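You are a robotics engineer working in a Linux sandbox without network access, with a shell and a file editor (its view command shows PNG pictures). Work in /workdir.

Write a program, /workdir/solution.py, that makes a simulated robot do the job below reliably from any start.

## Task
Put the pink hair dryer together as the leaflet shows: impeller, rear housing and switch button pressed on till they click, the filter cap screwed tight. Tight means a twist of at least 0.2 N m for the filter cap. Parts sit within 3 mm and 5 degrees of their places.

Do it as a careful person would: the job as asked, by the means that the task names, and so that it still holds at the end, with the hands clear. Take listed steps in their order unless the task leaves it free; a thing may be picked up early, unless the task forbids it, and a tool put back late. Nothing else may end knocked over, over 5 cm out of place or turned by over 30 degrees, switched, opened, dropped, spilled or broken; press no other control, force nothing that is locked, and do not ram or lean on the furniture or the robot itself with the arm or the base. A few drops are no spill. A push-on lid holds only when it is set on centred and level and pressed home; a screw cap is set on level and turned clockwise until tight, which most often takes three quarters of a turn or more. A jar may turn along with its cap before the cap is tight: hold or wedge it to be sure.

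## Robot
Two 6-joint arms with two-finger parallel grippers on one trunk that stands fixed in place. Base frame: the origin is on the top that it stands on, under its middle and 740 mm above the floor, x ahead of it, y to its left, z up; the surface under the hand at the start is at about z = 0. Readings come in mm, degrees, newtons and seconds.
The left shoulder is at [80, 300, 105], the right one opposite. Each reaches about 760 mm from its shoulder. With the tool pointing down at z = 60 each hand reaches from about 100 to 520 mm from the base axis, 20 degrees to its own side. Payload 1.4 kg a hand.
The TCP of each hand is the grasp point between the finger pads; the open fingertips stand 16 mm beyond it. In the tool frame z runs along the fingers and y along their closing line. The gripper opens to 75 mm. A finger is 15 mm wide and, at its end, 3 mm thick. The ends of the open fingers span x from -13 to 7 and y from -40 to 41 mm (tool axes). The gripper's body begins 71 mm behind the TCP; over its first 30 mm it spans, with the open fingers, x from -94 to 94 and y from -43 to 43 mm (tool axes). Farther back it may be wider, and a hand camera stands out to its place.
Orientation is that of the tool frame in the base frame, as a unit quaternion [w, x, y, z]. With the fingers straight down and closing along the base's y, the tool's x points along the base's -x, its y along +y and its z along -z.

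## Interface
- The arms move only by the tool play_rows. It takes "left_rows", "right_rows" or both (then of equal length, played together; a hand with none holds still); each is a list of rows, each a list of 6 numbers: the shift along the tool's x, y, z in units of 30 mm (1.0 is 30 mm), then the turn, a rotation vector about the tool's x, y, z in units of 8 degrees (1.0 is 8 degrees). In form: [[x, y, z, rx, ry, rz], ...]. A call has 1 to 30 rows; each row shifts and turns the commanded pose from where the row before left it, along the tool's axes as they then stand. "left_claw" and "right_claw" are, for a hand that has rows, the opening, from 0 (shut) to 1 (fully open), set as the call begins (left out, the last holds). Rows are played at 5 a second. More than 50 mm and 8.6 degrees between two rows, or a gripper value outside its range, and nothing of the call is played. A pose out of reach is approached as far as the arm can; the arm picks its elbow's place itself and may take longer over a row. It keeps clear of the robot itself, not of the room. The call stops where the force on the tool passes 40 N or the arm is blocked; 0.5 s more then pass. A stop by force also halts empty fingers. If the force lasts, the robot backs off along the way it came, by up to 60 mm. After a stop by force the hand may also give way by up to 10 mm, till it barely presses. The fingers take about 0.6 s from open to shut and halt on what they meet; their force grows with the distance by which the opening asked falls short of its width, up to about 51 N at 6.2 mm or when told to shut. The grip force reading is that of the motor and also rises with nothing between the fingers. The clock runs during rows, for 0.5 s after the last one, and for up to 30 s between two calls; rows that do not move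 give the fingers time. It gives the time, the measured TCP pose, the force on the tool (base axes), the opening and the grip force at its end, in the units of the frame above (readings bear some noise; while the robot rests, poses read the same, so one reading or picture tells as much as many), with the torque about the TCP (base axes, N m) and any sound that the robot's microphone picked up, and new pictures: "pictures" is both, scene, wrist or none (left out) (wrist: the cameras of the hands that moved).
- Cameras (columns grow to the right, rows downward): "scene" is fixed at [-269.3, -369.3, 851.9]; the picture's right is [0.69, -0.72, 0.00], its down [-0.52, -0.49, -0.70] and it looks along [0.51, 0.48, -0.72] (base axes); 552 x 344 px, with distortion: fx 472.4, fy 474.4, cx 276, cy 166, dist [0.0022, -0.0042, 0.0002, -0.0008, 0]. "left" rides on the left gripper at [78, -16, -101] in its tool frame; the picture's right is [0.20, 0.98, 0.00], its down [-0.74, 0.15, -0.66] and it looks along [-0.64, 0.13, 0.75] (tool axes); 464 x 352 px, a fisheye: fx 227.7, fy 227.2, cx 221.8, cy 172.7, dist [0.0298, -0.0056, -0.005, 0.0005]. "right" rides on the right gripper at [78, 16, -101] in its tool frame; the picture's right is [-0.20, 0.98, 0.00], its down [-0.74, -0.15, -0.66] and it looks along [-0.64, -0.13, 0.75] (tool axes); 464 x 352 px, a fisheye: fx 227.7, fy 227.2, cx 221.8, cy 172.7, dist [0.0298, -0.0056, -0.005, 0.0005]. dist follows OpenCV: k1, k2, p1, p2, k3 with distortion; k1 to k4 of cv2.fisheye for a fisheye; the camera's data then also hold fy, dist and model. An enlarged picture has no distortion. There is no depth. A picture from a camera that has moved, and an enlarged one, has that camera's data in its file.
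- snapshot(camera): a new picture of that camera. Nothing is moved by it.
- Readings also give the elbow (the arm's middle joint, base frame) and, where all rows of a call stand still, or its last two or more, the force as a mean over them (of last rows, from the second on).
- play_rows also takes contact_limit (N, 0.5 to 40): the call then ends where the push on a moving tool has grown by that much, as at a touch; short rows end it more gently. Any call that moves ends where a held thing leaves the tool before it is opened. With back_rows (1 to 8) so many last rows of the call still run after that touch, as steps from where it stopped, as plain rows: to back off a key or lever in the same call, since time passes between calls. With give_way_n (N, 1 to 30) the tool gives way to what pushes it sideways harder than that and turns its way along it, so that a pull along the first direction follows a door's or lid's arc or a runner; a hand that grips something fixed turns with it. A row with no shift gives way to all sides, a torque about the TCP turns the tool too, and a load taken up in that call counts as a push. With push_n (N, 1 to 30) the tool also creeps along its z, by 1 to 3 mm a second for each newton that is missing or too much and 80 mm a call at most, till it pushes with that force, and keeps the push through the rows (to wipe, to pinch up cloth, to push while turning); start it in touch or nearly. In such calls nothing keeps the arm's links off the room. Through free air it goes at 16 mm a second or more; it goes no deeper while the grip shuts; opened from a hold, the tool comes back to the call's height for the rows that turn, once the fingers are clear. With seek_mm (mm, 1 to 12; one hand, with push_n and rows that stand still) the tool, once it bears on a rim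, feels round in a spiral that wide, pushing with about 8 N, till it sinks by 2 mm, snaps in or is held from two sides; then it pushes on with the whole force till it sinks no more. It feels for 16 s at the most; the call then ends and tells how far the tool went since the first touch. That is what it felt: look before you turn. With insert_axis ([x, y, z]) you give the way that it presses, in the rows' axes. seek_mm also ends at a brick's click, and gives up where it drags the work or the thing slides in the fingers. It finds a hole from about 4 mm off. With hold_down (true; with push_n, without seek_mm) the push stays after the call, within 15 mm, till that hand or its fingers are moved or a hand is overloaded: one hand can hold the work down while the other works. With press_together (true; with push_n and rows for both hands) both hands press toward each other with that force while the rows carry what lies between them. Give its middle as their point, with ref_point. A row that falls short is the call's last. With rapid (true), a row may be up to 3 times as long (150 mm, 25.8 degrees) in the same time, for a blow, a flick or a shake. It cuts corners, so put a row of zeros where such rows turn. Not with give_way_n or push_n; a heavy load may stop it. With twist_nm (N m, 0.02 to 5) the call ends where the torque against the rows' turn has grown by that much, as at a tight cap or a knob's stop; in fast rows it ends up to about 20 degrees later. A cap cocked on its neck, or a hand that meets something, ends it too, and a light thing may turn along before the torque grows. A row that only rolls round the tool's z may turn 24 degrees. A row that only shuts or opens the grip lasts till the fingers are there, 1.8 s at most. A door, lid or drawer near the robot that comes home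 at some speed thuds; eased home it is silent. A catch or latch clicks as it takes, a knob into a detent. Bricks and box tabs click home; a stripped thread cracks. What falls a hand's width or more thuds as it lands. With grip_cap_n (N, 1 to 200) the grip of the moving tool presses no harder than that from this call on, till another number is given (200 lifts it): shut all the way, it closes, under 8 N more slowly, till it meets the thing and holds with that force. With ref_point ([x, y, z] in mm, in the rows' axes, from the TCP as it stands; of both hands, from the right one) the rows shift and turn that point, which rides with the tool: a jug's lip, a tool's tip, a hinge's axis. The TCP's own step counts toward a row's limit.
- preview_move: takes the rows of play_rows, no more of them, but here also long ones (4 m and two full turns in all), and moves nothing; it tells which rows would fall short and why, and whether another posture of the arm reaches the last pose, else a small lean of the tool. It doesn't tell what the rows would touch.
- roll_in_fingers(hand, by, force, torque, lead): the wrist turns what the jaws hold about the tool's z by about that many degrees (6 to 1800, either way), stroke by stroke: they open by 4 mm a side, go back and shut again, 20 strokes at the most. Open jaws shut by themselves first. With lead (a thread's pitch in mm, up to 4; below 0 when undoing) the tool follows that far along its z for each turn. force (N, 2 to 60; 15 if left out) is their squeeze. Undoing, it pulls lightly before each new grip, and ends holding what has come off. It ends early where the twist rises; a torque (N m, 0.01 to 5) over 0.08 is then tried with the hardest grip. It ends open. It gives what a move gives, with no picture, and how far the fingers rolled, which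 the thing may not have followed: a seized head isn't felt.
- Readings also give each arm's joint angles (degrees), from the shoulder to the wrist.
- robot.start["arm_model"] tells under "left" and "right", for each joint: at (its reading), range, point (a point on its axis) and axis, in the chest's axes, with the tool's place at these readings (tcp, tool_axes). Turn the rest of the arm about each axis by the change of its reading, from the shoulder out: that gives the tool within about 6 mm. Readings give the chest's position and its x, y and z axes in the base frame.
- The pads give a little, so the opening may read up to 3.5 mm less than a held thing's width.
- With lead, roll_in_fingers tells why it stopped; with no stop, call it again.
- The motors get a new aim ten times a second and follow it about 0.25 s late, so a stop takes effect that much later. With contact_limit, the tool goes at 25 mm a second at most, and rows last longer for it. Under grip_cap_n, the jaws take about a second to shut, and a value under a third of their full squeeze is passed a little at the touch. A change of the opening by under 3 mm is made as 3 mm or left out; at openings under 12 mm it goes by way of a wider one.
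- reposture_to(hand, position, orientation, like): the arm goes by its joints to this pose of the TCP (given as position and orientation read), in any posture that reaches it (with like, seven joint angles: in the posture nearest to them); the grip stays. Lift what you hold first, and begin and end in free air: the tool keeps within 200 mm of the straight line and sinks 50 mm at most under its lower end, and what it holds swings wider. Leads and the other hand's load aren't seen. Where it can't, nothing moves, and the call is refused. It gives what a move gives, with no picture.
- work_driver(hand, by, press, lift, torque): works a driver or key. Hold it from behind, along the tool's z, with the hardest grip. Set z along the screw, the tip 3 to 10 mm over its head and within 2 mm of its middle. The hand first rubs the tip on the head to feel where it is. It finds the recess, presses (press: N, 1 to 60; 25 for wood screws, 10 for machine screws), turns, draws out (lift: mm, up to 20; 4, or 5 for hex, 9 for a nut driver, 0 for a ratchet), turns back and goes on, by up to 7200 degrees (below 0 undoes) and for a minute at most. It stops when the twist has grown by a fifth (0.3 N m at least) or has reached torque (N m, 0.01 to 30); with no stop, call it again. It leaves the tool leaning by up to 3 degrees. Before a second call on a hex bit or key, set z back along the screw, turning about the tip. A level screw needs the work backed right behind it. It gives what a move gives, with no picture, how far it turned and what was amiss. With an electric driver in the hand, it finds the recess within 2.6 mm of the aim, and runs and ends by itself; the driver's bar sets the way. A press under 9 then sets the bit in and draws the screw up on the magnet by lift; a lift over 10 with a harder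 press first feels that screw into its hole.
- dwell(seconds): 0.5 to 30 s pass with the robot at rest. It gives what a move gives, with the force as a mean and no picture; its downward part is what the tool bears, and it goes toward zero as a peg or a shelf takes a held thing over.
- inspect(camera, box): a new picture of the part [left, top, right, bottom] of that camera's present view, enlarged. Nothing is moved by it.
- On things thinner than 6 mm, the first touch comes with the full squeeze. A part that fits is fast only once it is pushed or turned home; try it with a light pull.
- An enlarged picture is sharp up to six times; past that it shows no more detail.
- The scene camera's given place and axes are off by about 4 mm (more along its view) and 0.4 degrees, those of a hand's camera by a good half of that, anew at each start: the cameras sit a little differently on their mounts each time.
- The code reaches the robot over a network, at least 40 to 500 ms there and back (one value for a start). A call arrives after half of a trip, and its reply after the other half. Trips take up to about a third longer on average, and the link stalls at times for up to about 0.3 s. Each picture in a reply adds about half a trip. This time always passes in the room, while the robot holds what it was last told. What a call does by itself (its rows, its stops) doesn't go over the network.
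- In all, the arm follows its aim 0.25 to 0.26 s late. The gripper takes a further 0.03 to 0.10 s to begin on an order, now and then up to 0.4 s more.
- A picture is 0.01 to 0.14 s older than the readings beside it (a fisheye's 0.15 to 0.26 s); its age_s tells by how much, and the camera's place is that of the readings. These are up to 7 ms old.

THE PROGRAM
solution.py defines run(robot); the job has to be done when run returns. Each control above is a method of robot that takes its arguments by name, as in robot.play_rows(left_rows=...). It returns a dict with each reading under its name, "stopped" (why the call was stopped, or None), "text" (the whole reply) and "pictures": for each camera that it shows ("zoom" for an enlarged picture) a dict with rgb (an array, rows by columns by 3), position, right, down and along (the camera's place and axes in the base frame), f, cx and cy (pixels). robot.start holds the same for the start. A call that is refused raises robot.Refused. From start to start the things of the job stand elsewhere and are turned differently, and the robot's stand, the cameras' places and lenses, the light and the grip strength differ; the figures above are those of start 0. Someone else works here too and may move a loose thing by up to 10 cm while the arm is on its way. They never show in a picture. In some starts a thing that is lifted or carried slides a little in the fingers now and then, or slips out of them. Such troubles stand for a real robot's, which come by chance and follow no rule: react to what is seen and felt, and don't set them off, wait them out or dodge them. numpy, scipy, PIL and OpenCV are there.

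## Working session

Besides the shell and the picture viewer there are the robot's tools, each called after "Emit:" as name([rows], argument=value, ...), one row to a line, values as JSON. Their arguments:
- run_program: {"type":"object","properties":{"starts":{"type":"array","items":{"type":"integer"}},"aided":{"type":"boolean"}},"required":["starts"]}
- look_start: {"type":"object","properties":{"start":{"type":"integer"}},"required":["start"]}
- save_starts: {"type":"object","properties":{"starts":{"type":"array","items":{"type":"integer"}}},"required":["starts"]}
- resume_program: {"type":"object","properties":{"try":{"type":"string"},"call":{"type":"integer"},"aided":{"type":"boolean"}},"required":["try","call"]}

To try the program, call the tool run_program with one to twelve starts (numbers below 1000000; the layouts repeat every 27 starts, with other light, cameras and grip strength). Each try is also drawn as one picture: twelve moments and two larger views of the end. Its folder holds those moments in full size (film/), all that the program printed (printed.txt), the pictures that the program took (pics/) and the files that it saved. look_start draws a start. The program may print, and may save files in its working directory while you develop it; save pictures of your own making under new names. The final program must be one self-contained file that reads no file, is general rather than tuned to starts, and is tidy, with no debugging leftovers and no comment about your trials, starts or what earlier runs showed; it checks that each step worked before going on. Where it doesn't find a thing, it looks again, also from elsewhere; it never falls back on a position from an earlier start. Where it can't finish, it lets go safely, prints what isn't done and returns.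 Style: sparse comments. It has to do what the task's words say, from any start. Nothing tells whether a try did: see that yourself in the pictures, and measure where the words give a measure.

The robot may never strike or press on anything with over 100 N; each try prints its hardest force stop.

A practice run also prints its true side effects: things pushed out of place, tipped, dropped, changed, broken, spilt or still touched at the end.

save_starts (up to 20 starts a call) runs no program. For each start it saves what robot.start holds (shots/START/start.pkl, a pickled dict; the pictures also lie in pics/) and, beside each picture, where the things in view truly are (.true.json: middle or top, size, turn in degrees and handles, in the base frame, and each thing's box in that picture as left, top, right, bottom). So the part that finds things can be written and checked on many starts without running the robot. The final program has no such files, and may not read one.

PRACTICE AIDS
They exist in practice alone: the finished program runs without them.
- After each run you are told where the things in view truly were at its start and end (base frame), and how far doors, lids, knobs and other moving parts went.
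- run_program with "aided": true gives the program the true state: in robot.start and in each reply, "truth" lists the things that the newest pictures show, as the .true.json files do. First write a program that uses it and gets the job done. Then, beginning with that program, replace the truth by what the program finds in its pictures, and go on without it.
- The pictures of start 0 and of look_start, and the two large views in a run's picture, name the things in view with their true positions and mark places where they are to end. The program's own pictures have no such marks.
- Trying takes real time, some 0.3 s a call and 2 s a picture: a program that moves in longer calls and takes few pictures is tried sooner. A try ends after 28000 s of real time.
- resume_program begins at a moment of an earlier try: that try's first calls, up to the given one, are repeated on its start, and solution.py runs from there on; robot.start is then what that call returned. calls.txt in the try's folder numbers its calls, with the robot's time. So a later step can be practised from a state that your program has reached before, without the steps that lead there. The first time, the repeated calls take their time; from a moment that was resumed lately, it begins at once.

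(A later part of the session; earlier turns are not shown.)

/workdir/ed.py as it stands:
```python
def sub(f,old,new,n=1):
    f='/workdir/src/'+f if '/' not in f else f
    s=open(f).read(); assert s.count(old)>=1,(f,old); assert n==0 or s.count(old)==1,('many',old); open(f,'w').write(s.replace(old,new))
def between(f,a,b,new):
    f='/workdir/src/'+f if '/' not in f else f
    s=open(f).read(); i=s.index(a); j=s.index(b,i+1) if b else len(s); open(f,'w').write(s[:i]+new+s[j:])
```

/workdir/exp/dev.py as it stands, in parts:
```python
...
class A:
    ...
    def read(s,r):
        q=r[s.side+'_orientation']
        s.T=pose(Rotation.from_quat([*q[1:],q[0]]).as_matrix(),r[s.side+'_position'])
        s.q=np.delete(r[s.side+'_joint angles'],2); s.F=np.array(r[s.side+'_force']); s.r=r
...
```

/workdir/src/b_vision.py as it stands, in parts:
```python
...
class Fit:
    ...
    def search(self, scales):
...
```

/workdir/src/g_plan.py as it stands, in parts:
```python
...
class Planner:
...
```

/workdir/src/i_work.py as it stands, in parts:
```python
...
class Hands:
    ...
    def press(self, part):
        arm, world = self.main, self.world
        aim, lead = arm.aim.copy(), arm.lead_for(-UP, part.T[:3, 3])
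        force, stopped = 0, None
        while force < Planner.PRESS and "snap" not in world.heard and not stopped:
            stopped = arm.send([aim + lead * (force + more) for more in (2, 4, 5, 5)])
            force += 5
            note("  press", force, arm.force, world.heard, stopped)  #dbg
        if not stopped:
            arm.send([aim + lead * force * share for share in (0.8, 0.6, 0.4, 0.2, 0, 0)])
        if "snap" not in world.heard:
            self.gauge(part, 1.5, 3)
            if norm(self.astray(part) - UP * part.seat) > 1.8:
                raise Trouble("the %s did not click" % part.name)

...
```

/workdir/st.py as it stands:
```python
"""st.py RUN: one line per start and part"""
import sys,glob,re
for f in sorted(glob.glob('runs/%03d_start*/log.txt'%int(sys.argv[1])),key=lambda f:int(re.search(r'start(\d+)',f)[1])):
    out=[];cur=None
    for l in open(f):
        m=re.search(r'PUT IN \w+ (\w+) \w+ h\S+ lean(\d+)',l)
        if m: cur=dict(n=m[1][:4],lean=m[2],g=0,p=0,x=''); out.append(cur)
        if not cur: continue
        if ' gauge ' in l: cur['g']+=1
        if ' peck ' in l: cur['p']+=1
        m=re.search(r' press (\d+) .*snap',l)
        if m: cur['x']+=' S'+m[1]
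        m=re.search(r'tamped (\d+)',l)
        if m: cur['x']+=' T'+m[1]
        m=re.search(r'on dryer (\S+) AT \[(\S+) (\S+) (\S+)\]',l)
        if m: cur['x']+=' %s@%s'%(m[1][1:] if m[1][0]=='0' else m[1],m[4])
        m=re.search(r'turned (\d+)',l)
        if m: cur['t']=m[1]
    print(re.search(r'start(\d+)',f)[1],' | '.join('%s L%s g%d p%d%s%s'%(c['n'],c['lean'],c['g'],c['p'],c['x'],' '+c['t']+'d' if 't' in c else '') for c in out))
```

Emit:
run_program(starts=[88,86,89,90,92,94,95,96,97,98,99,100], aided=true)

```text
start 88: the program ran to its end; ended at 966 s after 762 calls; force stops 0; side effects: none; picture: runs/029_start88/film.png
truly, at the start (base frame, mm): mica liner middle [152.0, -201.0, 44.0], turned -139.0 degrees; heater core middle [89.0, 29.0, 21.0], turned 59.0 degrees; dryer motor middle [103.0, -99.0, 37.0], turned 54.0 degrees; lint filter middle [341.0, -43.0, 22.0], turned 6.0 degrees; dryer impeller middle [336.0, -281.0, 25.0], turned -71.0 degrees; rear housing middle [477.0, -130.0, 52.0], turned -39.0 degrees; filter cap middle [544.0, -223.0, 24.0], turned -155.0 degrees; switch button middle [251.0, -125.0, 22.0], turned 110.0 degrees; dryer body middle [364.0, -186.0, 55.0], turned -39.0 degrees; dryer board middle [360.0, -163.0, 30.0], turned -39.0 degrees; dryer leaflet middle [518.0, 51.0, 133.0], turned -39.0 degrees
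truly, at the end (base frame, mm): lint filter middle [319.0, -149.0, 159.0], turned 38.0 degrees; rear housing middle [318.0, -149.0, 124.0], turned -53.0 degrees; filter cap middle [318.0, -149.0, 161.0], turned -166.0 degrees; switch button middle [384.0, -203.0, 82.0], turned 167.0 degrees; dryer body middle [363.0, -185.0, 55.0], turned -39.0 degrees; dryer board middle [360.0, -163.0, 30.0], turned -39.0 degrees
The hair dryer is put together.

start 86: the program ran to its end; ended at 1108 s after 757 calls; force stops 0; side effects: none; picture: runs/029_start86/film.png
truly, at the start (base frame, mm): mica liner middle [633.0, 270.0, 44.0], turned 36.0 degrees; heater core middle [424.0, 268.0, 43.0], turned -65.0 degrees; dryer motor middle [518.0, 266.0, 37.0], turned -31.0 degrees; lint filter middle [414.0, 134.0, 22.0], turned 64.0 degrees; dryer impeller middle [539.0, 376.0, 20.0], turned 131.0 degrees; rear housing middle [131.0, -37.0, 47.0], turned 45.0 degrees; filter cap middle [204.0, -75.0, 24.0], turned 53.0 degrees; switch button middle [142.0, 92.0, 22.0], turned 128.0 degrees; dryer body middle [326.0, 161.0, 55.0], turned -133.0 degrees; dryer board middle [349.0, 164.0, 30.0], turned -133.0 degrees; dryer leaflet middle [549.0, -15.0, 133.0], turned -132.0 degrees
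truly, at the end (base frame, mm): mica liner middle [366.0, 202.0, 56.0], turned 18.0 degrees; heater core middle [367.0, 203.0, 55.0], turned -81.0 degrees; dryer motor middle [365.0, 202.0, 109.0], turned -95.0 degrees; lint filter middle [366.0, 202.0, 159.0], turned 60.0 degrees; dryer impeller middle [367.0, 202.0, 133.0], turned 83.0 degrees; rear housing middle [366.0, 202.0, 124.0], turned 149.0 degrees; filter cap middle [366.0, 202.0, 161.0], turned 115.0 degrees; switch button middle [307.0, 140.0, 82.0], turned 128.0 degrees; dryer body middle [326.0, 160.0, 55.0], turned -133.0 degrees; dryer board middle [349.0, 164.0, 30.0], turned -133.0 degrees
Trouble: the dryer motor is no longer where it was.
The hair dryer is put together.

start 89: the program ran to its end; ended at 849 s after 678 calls; force stops 0; side effects: none; picture: runs/029_start89/film.png
truly, at the start (base frame, mm): mica liner middle [295.0, 87.0, 44.0], turned -156.0 degrees; heater core middle [324.0, -220.0, 43.0], turned -142.0 degrees; dryer motor middle [317.0, -335.0, 31.0], turned 116.0 degrees; lint filter middle [360.0, -27.0, 22.0], turned -145.0 degrees; dryer impeller middle [163.0, -175.0, 25.0], turned 177.0 degrees; rear housing middle [452.0, -89.0, 52.0], turned -15.0 degrees; filter cap middle [595.0, -244.0, 24.0], turned 77.0 degrees; switch button middle [247.0, -108.0, 22.0], turned 52.0 degrees; dryer body middle [375.0, -164.0, 55.0], turned -41.0 degrees; dryer board middle [372.0, -141.0, 30.0], turned -41.0 degrees; dryer leaflet middle [546.0, 58.0, 133.0], turned -41.0 degrees
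truly, at the end (base frame, mm): mica liner middle [331.0, -128.0, 56.0], turned 175.0 degrees; heater core middle [331.0, -129.0, 55.0], turned -125.0 degrees; lint filter middle [332.0, -128.0, 159.0], turned -99.0 degrees; rear housing middle [332.0, -127.0, 124.0], turned -44.0 degrees; filter cap middle [332.0, -127.0, 161.0], turned 56.0 degrees; switch button middle [396.0, -183.0, 82.0], turned 95.0 degrees; dryer body middle [376.0, -165.0, 55.0], turned -41.0 degrees; dryer board middle [372.0, -141.0, 30.0], turned -41.0 degrees
Trouble: the filter cap is no longer where it was.
The hair dryer is put together.

start 90: the program ran to its end; ended at 803 s after 578 calls; force stops 0; side effects: none; picture: runs/029_start90/film.png
truly, at the start (base frame, mm): mica liner middle [323.0, -168.0, 44.0], turned -70.0 degrees; heater core middle [150.0, -11.0, 43.0], turned 49.0 degrees; dryer motor middle [237.0, -20.0, 37.0], turned -124.0 degrees; lint filter middle [670.0, -205.0, 22.0], turned 33.0 degrees; dryer impeller middle [399.0, -223.0, 25.0], turned 54.0 degrees; rear housing middle [476.0, -40.0, 52.0], turned 77.0 degrees; filter cap middle [629.0, -127.0, 24.0], turned -28.0 degrees; switch button middle [310.0, -75.0, 22.0], turned 110.0 degrees; dryer body middle [426.0, -121.0, 55.0], turned -41.0 degrees; dryer board middle [423.0, -98.0, 30.0], turned -41.0 degrees; dryer leaflet middle [595.0, 102.0, 133.0], turned -41.0 degrees
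truly, at the end (base frame, mm): dryer motor middle [382.0, -85.0, 109.0], turned -149.0 degrees; lint filter middle [383.0, -85.0, 159.0], turned 51.0 degrees; rear housing middle [383.0, -84.0, 124.0], turned 51.0 degrees; filter cap middle [383.0, -84.0, 161.0], turned -31.0 degrees; switch button middle [447.0, -140.0, 82.0], turned 149.0 degrees; dryer body middle [426.0, -122.0, 55.0], turned -41.0 degrees; dryer board middle [423.0, -98.0, 30.0], turned -41.0 degrees
The hair dryer is put together.

start 92: the program ran to its end; ended at 889 s after 654 calls; force stops 0; side effects: none; picture: runs/029_start92/film.png
truly, at the start (base frame, mm): mica liner middle [696.0, 226.0, 26.0], turned -99.0 degrees; heater core middle [407.0, 418.0, 43.0], turned -125.0 degrees; dryer motor middle [316.0, 258.0, 37.0], turned 21.0 degrees; lint filter middle [198.0, -100.0, 17.0], turned 101.0 degrees; dryer impeller middle [481.0, 361.0, 25.0], turned 108.0 degrees; rear housing middle [455.0, 116.0, 52.0], turned -128.0 degrees; filter cap middle [179.0, 16.0, 24.0], turned 168.0 degrees; switch button middle [433.0, 244.0, 22.0], turned 130.0 degrees; dryer body middle [329.0, 145.0, 55.0], turned -133.0 degrees; dryer board middle [352.0, 148.0, 30.0], turned -133.0 degrees; dryer leaflet middle [549.0, -35.0, 133.0], turned -132.0 degrees
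truly, at the end (base frame, mm): mica liner middle [368.0, 188.0, 56.0], turned 7.0 degrees; heater core middle [368.0, 188.0, 55.0], turned -175.0 degrees; dryer motor middle [368.0, 188.0, 109.0], turned 18.0 degrees; lint filter middle [368.0, 188.0, 159.0], turned 151.0 degrees; dryer impeller middle [369.0, 188.0, 133.0], turned 75.0 degrees; rear housing middle [368.0, 188.0, 124.0], turned -131.0 degrees; filter cap middle [368.0, 188.0, 161.0], turned 157.0 degrees; switch button middle [310.0, 126.0, 82.0], turned -153.0 degrees; dryer body middle [329.0, 146.0, 55.0], turned -133.0 degrees; dryer board middle [352.0, 148.0, 30.0], turned -133.0 degrees
Trouble: the filter cap is no longer where it was.
The hair dryer is put together.

start 94: the program ran to its end; ended at 706 s after 580 calls; force stops 0; side effects: none; picture: runs/029_start94/film.png
truly, at the start (base frame, mm): mica liner middle [608.0, 281.0, 44.0], turned 100.0 degrees; heater core middle [496.0, 325.0, 43.0], turned -43.0 degrees; dryer motor middle [351.0, 266.0, 37.0], turned 135.0 degrees; lint filter middle [327.0, -71.0, 22.0], turned -162.0 degrees; dryer impeller middle [426.0, 366.0, 25.0], turned -110.0 degrees; rear housing middle [460.0, 12.0, 52.0], turned -131.0 degrees; filter cap middle [265.0, -129.0, 24.0], turned -153.0 degrees; switch button middle [491.0, 260.0, 22.0], turned -141.0 degrees; dryer body middle [378.0, 99.0, 55.0], turned -128.0 degrees; dryer board middle [401.0, 103.0, 30.0], turned -128.0 degrees; dryer leaflet middle [613.0, -60.0, 133.0], turned -127.0 degrees
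truly, at the end (base frame, mm): mica liner middle [414.0, 144.0, 56.0], turned 76.0 degrees; heater core middle [413.0, 144.0, 55.0], turned -68.0 degrees; dryer motor middle [414.0, 144.0, 109.0], turned 110.0 degrees; lint filter middle [414.0, 143.0, 159.0], turned -126.0 degrees; dryer impeller middle [413.0, 145.0, 133.0], turned -149.0 degrees; rear housing middle [414.0, 143.0, 124.0], turned -126.0 degrees; filter cap middle [414.0, 143.0, 161.0], turned -112.0 degrees; switch button middle [360.0, 77.0, 82.0], turned -179.0 degrees; dryer body middle [377.0, 98.0, 55.0], turned -129.0 degrees; dryer board middle [401.0, 103.0, 30.0], turned -128.0 degrees
The hair dryer is put together.

start 95: the program ran to its end; ended at 1090 s after 669 calls; force stops 0; side effects: none; picture: runs/029_start95/film.png
truly, at the start (base frame, mm): mica liner middle [538.0, 138.0, 44.0], turned 26.0 degrees; heater core middle [647.0, 167.0, 43.0], turned 105.0 degrees; dryer motor middle [370.0, 226.0, 37.0], turned 18.0 degrees; lint filter middle [376.0, -67.0, 22.0], turned 59.0 degrees; dryer impeller middle [269.0, 214.0, 19.0], turned -157.0 degrees; rear housing middle [467.0, 23.0, 52.0], turned 61.0 degrees; filter cap middle [233.0, -143.0, 20.0], turned 147.0 degrees; switch button middle [262.0, 105.0, 22.0], turned 25.0 degrees; dryer body middle [378.0, 93.0, 55.0], turned -136.0 degrees; dryer board middle [401.0, 94.0, 30.0], turned -136.0 degrees; dryer leaflet middle [584.0, -96.0, 133.0], turned -136.0 degrees
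truly, at the end (base frame, mm): mica liner middle [419.0, 132.0, 56.0], turned 17.0 degrees; dryer motor middle [419.0, 132.0, 109.0], turned 9.0 degrees; lint filter middle [419.0, 132.0, 159.0], turned 79.0 degrees; dryer impeller middle [418.0, 133.0, 133.0], turned -121.0 degrees; rear housing middle [419.0, 132.0, 124.0], turned 66.0 degrees; filter cap middle [419.0, 132.0, 161.0], turned -142.0 degrees; switch button middle [358.0, 74.0, 82.0], turned 24.0 degrees; dryer body middle [377.0, 93.0, 55.0], turned -137.0 degrees; dryer board middle [401.0, 94.0, 30.0], turned -136.0 degrees
The hair dryer is put together.

start 96: the program ran to its end; ended at 941 s after 673 calls; force stops 0; side effects: none; picture: runs/029_start96/film.png
truly, at the start (base frame, mm): mica liner middle [559.0, 118.0, 44.0], turned -173.0 degrees; heater core middle [467.0, 230.0, 43.0], turned -173.0 degrees; dryer motor middle [461.0, 378.0, 31.0], turned -54.0 degrees; lint filter middle [364.0, -45.0, 22.0], turned -46.0 degrees; dryer impeller middle [338.0, 187.0, 25.0], turned 33.0 degrees; rear housing middle [482.0, 25.0, 52.0], turned 18.0 degrees; filter cap middle [185.0, -93.0, 17.0], turned 64.0 degrees; switch button middle [271.0, 122.0, 22.0], turned 101.0 degrees; dryer body middle [394.0, 103.0, 55.0], turned -140.0 degrees; dryer board middle [417.0, 103.0, 30.0], turned -140.0 degrees; dryer leaflet middle [587.0, -100.0, 133.0], turned -140.0 degrees
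truly, at the end (base frame, mm): mica liner middle [437.0, 139.0, 56.0], turned -179.0 degrees; heater core middle [438.0, 140.0, 55.0], turned -177.0 degrees; dryer motor middle [438.0, 140.0, 109.0], turned -29.0 degrees; lint filter middle [438.0, 140.0, 159.0], turned -23.0 degrees; dryer impeller middle [439.0, 139.0, 133.0], turned 39.0 degrees; rear housing middle [438.0, 140.0, 124.0], turned 25.0 degrees; filter cap middle [438.0, 140.0, 161.0], turned 111.0 degrees; switch button middle [372.0, 85.0, 82.0], turned 112.0 degrees; dryer body middle [393.0, 103.0, 55.0], turned -140.0 degrees; dryer board middle [417.0, 103.0, 30.0], turned -140.0 degrees
The hair dryer is put together.

start 97: the program ran to its end; ended at 877 s after 638 calls; force stops 0; side effects: none; picture: runs/029_start97/film.png
truly, at the start (base frame, mm): mica liner middle [419.0, 284.0, 44.0], turned 40.0 degrees; heater core middle [586.0, 281.0, 43.0], turned 30.0 degrees; dryer motor middle [524.0, 405.0, 32.0], turned 179.0 degrees; lint filter middle [244.0, -68.0, 22.0], turned 123.0 degrees; dryer impeller middle [162.0, 177.0, 25.0], turned 178.0 degrees; rear housing middle [415.0, 77.0, 52.0], turned 113.0 degrees; filter cap middle [272.0, 4.0, 24.0], turned 50.0 degrees; switch button middle [204.0, 120.0, 22.0], turned -141.0 degrees; dryer body middle [328.0, 163.0, 55.0], turned -137.0 degrees; dryer board middle [351.0, 164.0, 30.0], turned -137.0 degrees; dryer leaflet middle [566.0, -1.0, 133.0], turned -137.0 degrees
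truly, at the end (base frame, mm): mica liner middle [370.0, 202.0, 56.0], turned 6.0 degrees; heater core middle [370.0, 202.0, 55.0], turned 13.0 degrees; dryer motor middle [371.0, 202.0, 109.0], turned 160.0 degrees; lint filter middle [370.0, 202.0, 159.0], turned 166.0 degrees; rear housing middle [370.0, 202.0, 124.0], turned 125.0 degrees; filter cap middle [370.0, 202.0, 161.0], turned 80.0 degrees; switch button middle [308.0, 144.0, 82.0], turned -84.0 degrees; dryer body middle [328.0, 163.0, 55.0], turned -137.0 degrees; dryer board middle [351.0, 164.0, 30.0], turned -137.0 degrees
Trouble: the left arm stopped: stopped in row 6 (left hand): the held thing left the tool; the commanded pose is now the measured one.
The hair dryer is put together.

start 98: the program ran to its end; ended at 1052 s after 705 calls; force stops 0; side effects: none; picture: runs/029_start98/film.png
truly, at the start (base frame, mm): mica liner middle [211.0, 22.0, 44.0], turned 50.0 degrees; heater core middle [190.0, -201.0, 22.0], turned 130.0 degrees; dryer motor middle [317.0, -199.0, 37.0], turned -126.0 degrees; lint filter middle [485.0, -33.0, 22.0], turned -111.0 degrees; dryer impeller middle [411.0, -308.0, 25.0], turned -13.0 degrees; rear housing middle [567.0, -157.0, 52.0], turned 56.0 degrees; filter cap middle [570.0, -290.0, 24.0], turned 26.0 degrees; switch button middle [446.0, -369.0, 22.0], turned 119.0 degrees; dryer body middle [410.0, -135.0, 55.0], turned -49.0 degrees; dryer board middle [410.0, -112.0, 30.0], turned -49.0 degrees; dryer leaflet middle [611.0, 60.0, 133.0], turned -49.0 degrees
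truly, at the end (base frame, mm): lint filter middle [374.0, -91.0, 159.0], turned -79.0 degrees; rear housing middle [373.0, -91.0, 124.0], turned 79.0 degrees; filter cap middle [373.0, -91.0, 161.0], turned 68.0 degrees; switch button middle [428.0, -156.0, 82.0], turned 175.0 degrees; dryer body middle [410.0, -135.0, 55.0], turned -50.0 degrees; dryer board middle [410.0, -112.0, 30.0], turned -49.0 degrees
Trouble: the mica liner is no longer where it was.
The hair dryer is put together.

start 99: the program ran to its end; ended at 1096 s after 786 calls; force stops 1, the hardest at 40 N; side effects: none; picture: runs/029_start99/film.png
truly, at the start (base frame, mm): mica liner middle [591.0, 152.0, 44.0], turned 121.0 degrees; heater core middle [628.0, 334.0, 22.0], turned -51.0 degrees; dryer motor middle [431.0, 264.0, 37.0], turned -176.0 degrees; lint filter middle [286.0, -68.0, 22.0], turned -107.0 degrees; dryer impeller middle [320.0, 289.0, 25.0], turned 121.0 degrees; rear housing middle [219.0, 37.0, 52.0], turned -18.0 degrees; filter cap middle [455.0, 98.0, 24.0], turned 121.0 degrees; switch button middle [113.0, 182.0, 9.0], turned 32.0 degrees; dryer body middle [355.0, 127.0, 55.0], turned -140.0 degrees; dryer board middle [378.0, 127.0, 30.0], turned -140.0 degrees; dryer leaflet middle [557.0, -72.0, 133.0], turned -139.0 degrees
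truly, at the end (base frame, mm): mica liner middle [399.0, 162.0, 56.0], turned 112.0 degrees; heater core middle [400.0, 163.0, 55.0], turned 34.0 degrees; dryer motor middle [398.0, 163.0, 109.0], turned 163.0 degrees; lint filter middle [399.0, 163.0, 159.0], turned -70.0 degrees; dryer impeller middle [399.0, 164.0, 133.0], turned 99.0 degrees; rear housing middle [399.0, 163.0, 124.0], turned -10.0 degrees; filter cap middle [399.0, 163.0, 161.0], turned 115.0 degrees; switch button middle [333.0, 109.0, 82.0], turned 122.0 degrees; dryer body middle [354.0, 126.0, 55.0], turned -140.0 degrees; dryer board middle [378.0, 127.0, 30.0], turned -140.0 degrees
Trouble: the rear housing is no longer where it was.
The hair dryer is put together.

start 100: the program ran to its end; ended at 916 s after 631 calls; force stops 0; side effects: none; picture: runs/029_start100/film.png
truly, at the start (base frame, mm): mica liner middle [338.0, 99.0, 44.0], turned -153.0 degrees; heater core middle [208.0, 1.0, 43.0], turned 155.0 degrees; dryer motor middle [382.0, -219.0, 37.0], turned 134.0 degrees; lint filter middle [624.0, -200.0, 22.0], turned -120.0 degrees; dryer impeller middle [182.0, -82.0, 25.0], turned -13.0 degrees; rear housing middle [473.0, -39.0, 52.0], turned 59.0 degrees; filter cap middle [544.0, -332.0, 24.0], turned 61.0 degrees; switch button middle [254.0, -141.0, 22.0], turned 163.0 degrees; dryer body middle [413.0, -146.0, 55.0], turned -47.0 degrees; dryer board middle [412.0, -123.0, 30.0], turned -47.0 degrees; front bracket middle [157.0, 272.0, -197.0], turned -47.0 degrees; dryer leaflet middle [607.0, 57.0, 133.0], turned -47.0 degrees; motor stator middle [83.0, 204.0, -198.0], turned -47.0 degrees; motor board middle [217.0, 82.0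, -213.0], turned -47.0 degrees
truly, at the end (base frame, mm): mica liner middle [373.0, -104.0, 56.0], turned -178.0 degrees; heater core middle [373.0, -105.0, 55.0], turned 127.0 degrees; lint filter middle [373.0, -104.0, 159.0], turned -115.0 degrees; rear housing middle [373.0, -104.0, 124.0], turned 80.0 degrees; filter cap middle [373.0, -104.0, 161.0], turned 101.0 degrees; switch button middle [431.0, -166.0, 82.0], turned 175.0 degrees; dryer body middle [413.0, -146.0, 55.0], turned -47.0 degrees; dryer board middle [412.0, -123.0, 30.0], turned -47.0 degrees
The hair dryer is put together.
```

```bash
cd /workdir && cp -r src old/src_029; grep -E '!!|UNEXP' runs/029_*/log.txt | grep -v 'None snap' | cut -c1-240; grep -n -B8 -A8 '!! stopped' runs/029_start99/log.txt | cut -c1-200; python st.py 29; python st.py 28
```

```text
runs/029_start97/log.txt:c162 p82   !! stopped in row 6 (left hand): the held thing left the tool; the commanded pose is now the measured one None
runs/029_start99/log.txt:c385 p224   !! stopped in row 1 (left hand): the force on the tool passed its limit at 40 N (the readings are from after the stop); the commanded pose is now the measured one None
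342-c374 p218 -- checkpoint t=524 cpu=158 real=1021
343-c374 p218 FETCH rear housing (1.21 left h73 lean30 world30 az25 open75 cost0.7) False
344-c376 p219    sight left 0.63 127.08 0.80 [0.45 -0.13 0.41 0.14 -0.21 -0.17]
345-c379 p222    look 1.11 (0.73 0.97 0.90) [0.59 2.33 1.06 -0.12 -0.12 -0.01] tilt 0/0 err [0.72 0.79 -0.73]
346-c381 p223    look 1.10 (0.73 0.95 0.76) [0.56 0.55 -1.44 -0.07 0.73 0.01] tilt 0/0 err [1.31 3.12 0.33]
347-c383 p224    look 1.08 (0.71 0.95 0.87) [-0.78 -1.37 1.78 -0.19 0.33 0.00] tilt 0/0 err [1.87 3.67 -1.11]
348-c383 p224     miss [1.81 -2.84 -2.71] 0.32 [0.00 0.00]
349-c384 p224     miss [0.36 0.33 0.22] 0.29 [0.00 0.00]
350:c385 p224   !! stopped in row 1 (left hand): the force on the tool passed its limit at 40 N (the readings are from after the stop); the commanded pose is now the measured one None
351-c385 p224   closed 50.40 52.20 [0.05 1.25 3.88] [-1.99 -2.61 0.32] tilt 0/0 err [1.09 2.31 0.66] old
352-c387 p225    held 1.07 (0.71 0.95 0.85) [1.83 -0.49 0.06 0.05 0.19 -0.07] tilt 1/1 err [0.41 4.92 -0.24]
353-c389 p227 -- checkpoint t=538 cpu=160 real=1043
354-c389 p227 PUT IN rear housing left h73 lean31 world31 az0 open72 cost0.1
355-c390 p227     short [0.16 -0.56 0.21 -0.90 -0.26 0.04] [0.58 0.80 0.99 0.96 0.83 0.74]
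356-c391 p228    sight left 0.70 224.02 0.75 [0.33 -0.13 1.32 -0.05 -0.24 0.01]
357-c391 p228   witness 0.84 right [54.8 -41.0 88.8 83.5 90.8 0.28]
358-c392 p229    focus left 0.55 239.76 [-0.14 0.24 0.92 -0.06 -0.50 0.34]
86 line L35 g3 p1 1.21@12.4 | core L24 g5 p1 1.37@12.8 | moto L24 g4 p1 1.03@73.6 | impe L25 g3 p1 S20 .77@108.6 | hous L30 g5 p1 S20 .83@71.4 | filt L26 g4 p1 .80@137.6 | cap L25 g3 p1 .86@141.7 324d | butt L25 g3 p1 S20 .87@59.5
88 line L24 g4 p1 1.15@12.0 | core L24 g4 p1 1.36@12.6 | moto L24 g4 p1 .93@73.4 | impe L27 g5 p1 S20 .78@108.2 | hous L30 g6 p1 S25 .74@71.8 | filt L27 g5 p1 .80@137.9 | cap L25 g3 p1 .90@141.6 327d | butt L45 g5 p1 S15 .87@55.9
89 line L25 g3 p1 1.25@12.0 | core L24 g4 p1 1.35@12.5 | moto L24 g3 p1 .97@73.4 | impe L21 g5 p1 S20 .98@109.0 | hous L30 g5 p1 S25 .80@71.7 | filt L27 g3 p1 .84@144.5 T8 .83@138.0 | cap L25 g3 p1 .92@141.6 327d | butt L41 g3 p1 S15 .87@59.2
90 line L25 g5 p1 1.21@11.9 | core L23 g5 p1 1.31@12.4 | moto L24 g5 p1 .94@73.5 | impe L27 g4 p1 S25 .80@108.7 | hous L35 g5 p1 S20 .69@71.6 | filt L41 g3 p1 .77@137.6 | cap L40 g3 p1 .84@141.9 327d | butt L45 g4 p1 S5 .62@58.9
92 line L25 g4 p1 1.19@12.2 | core L24 g4 p1 1.36@13.0 | moto L24 g3 p1 1.01@73.5 | impe L26 g3 p1 S30 .82@107.9 | hous L25 g5 p1 S20 .75@72.9 | filt L27 g4 p1 .75@144.7 T8 .79@137.8 | cap L25 g3 p1 .85@141.6 330d | butt L45 g3 p1 S25 .94@59.6
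94 line L30 g5 p1 1.22@12.1 | core L23 g4 p1 1.28@12.7 | moto L24 g3 p1 1.00@73.5 | impe L26 g3 p1 S15 .80@109.2 | hous L31 g5 p1 S20 .85@71.7 | filt L26 g4 p1 .85@137.5 | cap L25 g5 p1 .82@141.8 321d | butt L26 g3 p1 S25 .75@58.9
95 line L25 g5 p1 1.24@12.1 | core L38 g4 p1 1.41@12.5 | moto L24 g5 p1 1.01@73.5 | impe L26 g3 p1 S20 .80@107.9 | hous L30 g4 p1 S20 .80@71.8 | filt L26 g4 p1 .75@145.4 T8 .82@137.7 | cap L24 g3 p1 .85@141.7 324d | butt L25 g4 p1 S25 1.05@59.8
96 line L25 g6 p1 1.16@12.6 | core L24 g6 p1 1.39@12.6 | moto L24 g3 p1 .99@73.5 | impe L26 g3 p1 S20 .75@108.2 | hous L30 g4 p1 S25 .82@72.0 | filt L26 g5 p1 .81@137.7 | cap L25 g4 p1 .87@141.7 327d | butt L35 g4 p1 S15 .97@59.6
97 line L25 g5 p1 1.15@12.7 | core L25 g6 p1 1.42@13.0 | moto L24 g5 p1 1.00@73.5 | impe L21 g3 p1 S25 .77@107.9 | hous L30 g5 p1 S25 .81@71.9 | filt L26 g3 p1 .83@137.5 | cap L25 g3 p1 .89@141.7 330d | butt L25 g3 p1 S20 .96@59.6
98 line L25 g6 p1 1.18@12.2 | core L23 g5 p1 1.25@12.7 | moto L25 g3 p1 .94@73.5 | impe L27 g5 p1 S20 .84@108.6 | hous L25 g5 p1 S20 .81@71.9 | filt L26 g5 p1 .86@137.6 | cap L25 g3 p1 .88@141.7 321d | butt L25 g3 p1 S25 .74@58.1
99 line L30 g4 p1 1.17@12.1 | core L24 g10 p2 1.33@12.8 | moto L24 g5 p1 .95@73.5 | impe L26 g3 p1 S20 .78@108.4 | hous L31 g6 p1 S20 .78@71.4 | filt L26 g4 p1 .75@146.0 T8 .79@137.7 | cap L25 g3 p1 .85@141.7 327d | butt L35 g3 p1 S25 .83@59.1
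100 line L25 g3 p1 1.22@12.1 | core L24 g5 p1 1.37@12.5 | moto L24 g5 p1 .95@73.5 | impe L26 g3 p1 S15 .75@108.8 | hous L30 g4 p1 S15 .73@72.0 | filt L31 g7 p1 .74@146.3 T8 .78@137.6 | cap L25 g5 p1 .88@141.8 330d | butt L25 g4 p1 S15 .98@59.4
75 line L25 g3 p1 1.27@12.1 | core L31 g4 p1 1.37@12.7 | moto L25 g4 p1 1.00@73.5 | impe L25 g3 p1 S25 .73@107.7 | hous L31 g5 p1 S20 .82@72.0 | filt L26 g3 p1 .78@145.6 T8 .79@138.3 | cap L25 g9 p2 .88@141.8 330d | butt L25 g3 p1 S15 .88@60.5
77 line L25 g10 p2 1.20@11.9 | core L24 g5 p1 1.10@12.4 | moto L25 g4 p1 .88@73.4 | impe L26 g3 p1 S20 .84@109.0 | hous L30 g5 p1 S25 .73@72.1 | filt L27 g3 p1 .80@139.4 T8 .85@137.6 | cap L25 g10 p2 .85@141.8 330d | butt L25 g3 p1 S20 .71@58.7
79 line L25 g3 p1 1.18@12.1 | core L24 g4 p1 1.30@12.8 | moto L24 g0 p0 | moto L25 g16 p3 .99@73.5 | impe L26 g4 p1 S20 .75@108.0 | hous L30 g4 p1 S20 .79@71.6 | filt L27 g3 p1 .79@145.4 T8 .81@137.5 | cap L20 g4 p1 .86@141.8 327d | butt L30 g3 p1 S25 .83@59.6
81 line L25 g4 p1 1.09@12.2 | core L24 g4 p1 1.27@12.5 | moto L23 g4 p1 .86@73.5 | impe L26 g5 p1 S25 .80@108.4 | hous L31 g6 p1 S20 .76@72.4 | filt L27 g3 p1 .84@137.5 | cap L30 g3 p1 .85@141.7 330d | butt L25 g3 p1 S25 .76@58.6
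82 line L25 g3 p1 1.25@12.1 | core L24 g4 p1 1.30@12.4 | moto L25 g4 p1 .93@73.5 | impe L27 g3 p1 S20 .89@109.0 | hous L30 g5 p1 S20 .74@71.7 | filt L26 g4 p1 .80@137.8 | cap L25 g3 p1 .92@141.7 327d | butt L25 g4 p1 S25 .99@59.8
83 line L25 g6 p1 1.28@12.1 | core L23 g5 p1 1.33@12.7 | moto L24 g4 p1 1.01@73.5 | impe L25 g5 p1 S25 .91@109.3 | hous L30 g4 p1 S20 .82@72.2 | filt L27 g3 p1 .87@137.5 | cap L25 g3 p1 .84@141.7 333d | butt L25 g3 p1 S10 .82@59.5
84 line L25 g4 p1 1.20@12.0 | core L24 g7 p1 1.30@11.9 | moto L25 g4 p1 .98@73.6 | impe L28 g5 p1 S20 .83@107.0 | hous L30 g5 p1 S20 .85@71.8 | filt L27 g5 p1 .68@144.3 T8 .69@137.7 | cap L41 g3 p1 .99@142.0 321d | butt L21 g5 p1 S20 .73@60.0
85 line L25 g3 p1 1.16@12.1 | core L23 g6 p1 1.34@12.5 | moto L24 g4 p1 .93@73.4 | impe L26 g3 p1 S20 .89@109.1 | hous L25 g5 p1 S25 .77@72.1 | filt L36 g3 p1 .67@144.9 T8 .74@137.7 | cap L26 g5 p1 .89@141.7 327d | butt L25 g3 p1 S15 .93@59.6
87 line L25 g8 p2 1.21@12.2 | core L23 g4 p1 1.34@12.8 | moto L19 g4 p1 1.00@73.4 | impe L26 g4 p1 S25 .83@108.3 | hous L30 g6 p1 S20 .82@71.8 | filt L27 g3 p1 .77@144.2 T8 .79@137.4 | cap L25 g3 p1 .89@141.7 327d | butt L35 g4 p1 S15 .88@59.6
88 line L24 g5 p1 1.16@12.0
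91 line L25 g4 p1 1.14@12.1 | core L24 g4 p1 1.30@12.4 | moto L24 g4 p1 .95@73.6 | impe L26 g4 p1 S20 .71@107.1 | hous L36 g5 p1 S25 .74@72.4 | filt L27 g5 p1 .84@137.9 | cap L30 g3 p1 .84@141.8 324d | butt L21 g4 p1 S20 .65@60.9
93 line L26 g5 p1 1.18@12.1 | core L23 g6 p1 1.26@12.4 | moto L24 g5 p1 .92@73.4 | impe L25 g4 p1 S20 .75@108.6 | hous L25 g6 p1 S20 .71@72.5 | filt L27 g3 p1 .81@144.2 T8 .81@138.4 | cap L25 g3 p1 .88@141.8 327d | butt L25 g3 p1 S20 .71@58.7
```

```bash
cd /workdir && grep -A22 'PUT IN dryer impeller' runs/029_start92/log.txt | grep -v focus | cut -c1-170 | tail -8; grep -E ' press (25|30) ' runs/02[4-9]_*/log.txt | awk '{print $1,$4,$5,$6,$7,$8}' | sed 's/runs.//;s/.log.txt//' | grep ' 30 ' ; grep -h -E ' press 25 ' runs/02[4-9]_*/log.txt | grep -v snap | cut -c1-80; grep -h -E ' press 20 ' runs/02[4-9]_*/log.txt | grep -v snap | awk '{gsub(/\]/,"",$7); print $7}' | sort -n | awk '{a[NR]=$1} END{print a[1],a[int(NR/10)],a[int(NR/2)],a[NR],NR}'
```

```text
c220 p115     miss [-0.35 0.55 0.92] 0.46 [0.00 0.00]
c221 p115     miss [-0.56 0.13 0.91] 0.41 [0.00 0.00]
c223 p117   gauge 0.41 163.97 [-0.03 -0.00 0.01 0.17 -0.06 0.31] [0.10 -0.70 0.60] AT [-0.13 -0.23 120.2] [-0.47 -0.08] TRUE [1 1 120.0] t2 body t0
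c224 p117   peck [-1.21 0.92 -0.15] AT [0.13 -0.81 111.2] [1.11 -0.70] TRUE [1 1 120.0] t2 body t0
c226 p119   gauge 0.42 158.69 [0.31 -0.13 -0.19 -1.15 -0.31 -1.32] [-1.21 0.92 -0.15] AT [0.26 -0.15 111.6] [0.79 0.53] TRUE [2 -0 112.0] t1 body t0
c227 p119   deep [2.48 0.10 1.54] AT [0.11 0.32 111.5] [0.45 0.02] TRUE [2 -0 112.0] t1 body t0
c228 p119   press 5 [2.10 0.10 5.40]  None
c229 p119   press 10 [2.20 0.30 9.40]  None
026_start69:c755 30 [4.50 -3.70 25.6] snap
026_start74:c259 30 [0.90 -0.50 28.1] snap
029_start92:c233 30 [2.60 -0.60 26.2] snap
c754 p273   press 25 [2.90 -3.00 19.9]  None
c258 p134   press 25 [2.30 -0.80 22.3]  None
c232 p119   press 25 [1.10 0.10 21.0]  None
15.9 17.7 18.9 21.2 49
```

```bash
cd /workdir && cat > e1.py <<'E'
from ed import *
sub('i_work.py','while force < Planner.PRESS and','while force <= Planner.PRESS and')
E
python e1.py; cat src/*.py | grep -v '#dbg$' > /tmp/final.py; wc -l /tmp/final.py; python - <<'E'
import ast,re,collections
s=open('/tmp/final.py').read(); t=ast.parse(s)
words=collections.Counter(re.findall(r'\w+',s))
for n in ast.walk(t):
    if isinstance(n,(ast.FunctionDef,ast.ClassDef)) and words[n.name]<2 and not n.name.startswith('__'): print('unused',n.name)
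    if isinstance(n,ast.Attribute) and isinstance(n.ctx,ast.Store) and words[n.attr]<2: print('attr',n.attr)
    if isinstance(n,ast.Name) and isinstance(n.ctx,ast.Store) and words[n.id]<2: print('name',n.id)
    if isinstance(n,ast.alias) and words[n.asname or n.name]<2: print('import',n.name)
    if isinstance(n,ast.FunctionDef):
        loads={m.id for m in ast.walk(n) if isinstance(m,ast.Name) and isinstance(m.ctx,ast.Load)}
        for m in ast.walk(n):
            if isinstance(m,ast.Name) and isinstance(m.ctx,ast.Store) and m.id not in loads and m.id!='_': print('local',n.name,m.id)
        for a in n.args.args:
            if a.arg not in loads and a.arg!='self': print('arg',n.name,a.arg)
import builtins
defined={m.id for m in ast.walk(t) if isinstance(m,ast.Name) and isinstance(m.ctx,ast.Store)}|{m.name for m in ast.walk(t) if isinstance(m,(ast.FunctionDef,ast.ClassDef,ast.ExceptHandler))}|{m.arg for m in ast.walk(t) if isinstance(m,ast.arg)}|{m.asname or m.name for m in ast.walk(t) if isinstance(m,ast.alias)}|set(dir(builtins))
print('undefined',{m.id for m in ast.walk(t) if isinstance(m,ast.Name)}-defined)
print('long',[(i+1,len(l)) for i,l in enumerate(s.splitlines()) if len(l)>130]); print([w for w in('dbg','note','truth','DEV','open(') if re.search(r'\b'+re.escape(w)+r'\b',s)])
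E
sed -n 1,170p /tmp/final.py
```

```text
2419 /tmp/final.py
unused on_level
arg read_pose T
attr index
undefined set()
long [(1142, 135), (1259, 134), (1628, 132), (1860, 132), (2050, 131), (2281, 131)]
[]
import itertools
import math
from collections import namedtuple
from dataclasses import dataclass
from functools import lru_cache

import numpy as np
import cv2
from scipy.spatial import ConvexHull
from scipy.spatial.distance import cdist
from scipy.spatial.transform import Rotation

UP = np.array([0.0, 0.0, 1.0])


def vec(*a):
    return np.array(a, float)


def norm(v):
    return math.sqrt(float(np.dot(v, v)))


def unit(v):
    return np.asarray(v, float) / (norm(v) + 1e-12)


def cross(a, b):
    return np.array([a[1] * b[2] - a[2] * b[1], a[2] * b[0] - a[0] * b[2], a[0] * b[1] - a[1] * b[0]])


def rot(v):
    return cv2.Rodrigues(np.asarray(v, float))[0]


def rotvec(R):
    return Rotation.from_matrix(R).as_rotvec()


def angle(a, b):
    return math.degrees(math.atan2(norm(cross(a, b)), float(np.dot(a, b))))


def swing(a, b):
    """The shortest turn that takes direction a to direction b."""
    c = cross(a, b)
    return rot(unit(c) * math.atan2(norm(c), float(np.dot(a, b))))


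def pose(R=None, p=None):
    T = np.eye(4)
    if R is not None:
        T[:3, :3] = R
    if p is not None:
        T[:3, 3] = p
    return T


def inv(T):
    return pose(T[:3, :3].T, -T[:3, :3].T @ T[:3, 3])


def apply(T, p):
    return np.asarray(p) @ T[:3, :3].T + T[:3, 3]


def shifted(T, d):
    return pose(T[:3, :3], T[:3, 3] + d)


def turned(T, point, axis, degrees):
    R = rot(unit(axis) * math.radians(degrees))
    return pose(R, point - R @ point) @ T


def gap(A, B):
    """Distance (mm) and angle (degrees) between two poses."""
    c = (np.trace(A[:3, :3].T @ B[:3, :3]) - 1) / 2
    return norm(A[:3, 3] - B[:3, 3]), math.degrees(math.acos(min(1.0, max(-1.0, c))))


def blend(A, B, s):
    R = A[:3, :3] @ rot(s * rotvec(A[:3, :3].T @ B[:3, :3]))
    return pose(R, A[:3, 3] + s * (B[:3, 3] - A[:3, 3]))


def tool_axes(azimuth, lean):
    """Fingers down, closing across the azimuth, their tips swung toward it by lean (degrees)."""
    return rot(UP * math.radians(azimuth)) @ rot(vec(0, math.radians(180 - lean), 0))


# ---------------------------------------------------------------- arm kinematics

LIMITS = np.array([[-148, 173], [-88, 118], [2, 175], [-88, 88], [2, 178], [-118, 118]], float)
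UPPER, FORE, FORE_BEND = 264.0, math.hypot(245.0, 60.0), math.degrees(math.atan2(60.0, 245.0))
WRIST, HAND, CRANK = 74.0, 166.3, 44.0
CAMERA_BOX = vec(86, -18, -112)


def rot_y(deg):
    c, s = math.cos(math.radians(deg)), math.sin(math.radians(deg))
    return np.array([[c, 0, s], [0, 1, 0], [-s, 0, c]])


def rot_z(deg):
    c, s = math.cos(math.radians(deg)), math.sin(math.radians(deg))
    return np.array([[c, -s, 0], [s, c, 0], [0, 0, 1]])


def forward(sign, q):
    """Tool pose, joint points and joint axes of the left (+1) or right (-1) arm."""
    base = vec(60, 300 * sign, 105)
    R1 = rot_z(-sign * q[0])
    shoulder = base + 20 * R1[:, 0]
    R2 = R1 @ rot_y(q[1])
    elbow = shoulder + UPPER * R2[:, 2]
    R3 = R2 @ rot_y(q[2] - 90)
    wrist = elbow + R3 @ vec(245, 0, 60)
    R4 = R3 @ rot_y(q[3])
    knuckle = wrist + WRIST * R4[:, 0]
    R5 = R4 @ rot_z(sign * (q[4] - 90))
    R6 = R5 @ rot_y(90) @ rot_z(-sign * q[5])
    T = pose(R6, knuckle + R6 @ vec(CRANK, 0, HAND))
    n = R1[:, 1]
    return T, np.array([base, shoulder, elbow, wrist, knuckle, knuckle]), np.array(
        [-sign * UP, n, n, n, sign * R4[:, 2], -sign * R6[:, 2]])


def inverse(sign, T):
    """Joint angles for a tool pose (elbow up), or None where the links are too short."""
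    R = T[:3, :3]
    d = T[:3, 3] - R @ vec(CRANK, 0, HAND) - vec(60, 300 * sign, 105)
    az = math.degrees(math.atan2(d[1], d[0]))
    R1 = rot_z(az)
    z = R1.T @ R[:, 2]
    pitch = math.degrees(math.atan2(-z[2], z[0]))
    pitch += 360 * (pitch < -90)
    yaw = math.degrees(math.asin(min(1.0, max(-1.0, z[1]))))
    r = math.hypot(d[0], d[1]) - 20 - WRIST * math.cos(math.radians(pitch))
    h = d[2] + WRIST * math.sin(math.radians(pitch))
    c = (r * r + h * h - UPPER ** 2 - FORE ** 2) / (2 * UPPER * FORE)
    if abs(c) > 1:
        return None
    bend = math.acos(c)
    q2 = math.degrees(math.atan2(r, h) - math.atan2(FORE * math.sin(bend), UPPER + FORE * c))
    q3 = math.degrees(bend) + FORE_BEND
    M = (R1 @ rot_y(pitch) @ rot_z(yaw) @ rot_y(90)).T @ R
    return vec(-sign * az, q2, q3, pitch - q2 - q3 + 90, 90 + sign * yaw,
               -sign * math.degrees(math.atan2(M[1, 0], M[0, 0])))


def slack(q, elbow=12):
    """How far (degrees) the joints are from their ends, from a stretched elbow and from folding the hand into the arm."""
    if q is None:
        return -99.0
    fold = q[2] + q[3]
    return float(min((q - LIMITS[:, 0]).min(), (LIMITS[:, 1] - q).min(), q[2] - FORE_BEND - elbow,
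                     206 - fold, camera_room(q) / 3 if fold > 150 else 99))


def camera_room(q):
    """The gap between the hand's camera and its own upper arm."""
    T, (_, shoulder, elbow, *_), _ = forward(1, q)
    d, upper = apply(T, CAMERA_BOX) - shoulder, unit(elbow - shoulder)
    along = min(max(d @ upper, 0.0), UPPER)
    return norm(d - along * upper) - max(53.0, 64 - along / 7)


# ---------------------------------------------------------------- fitting shapes to pictures
```

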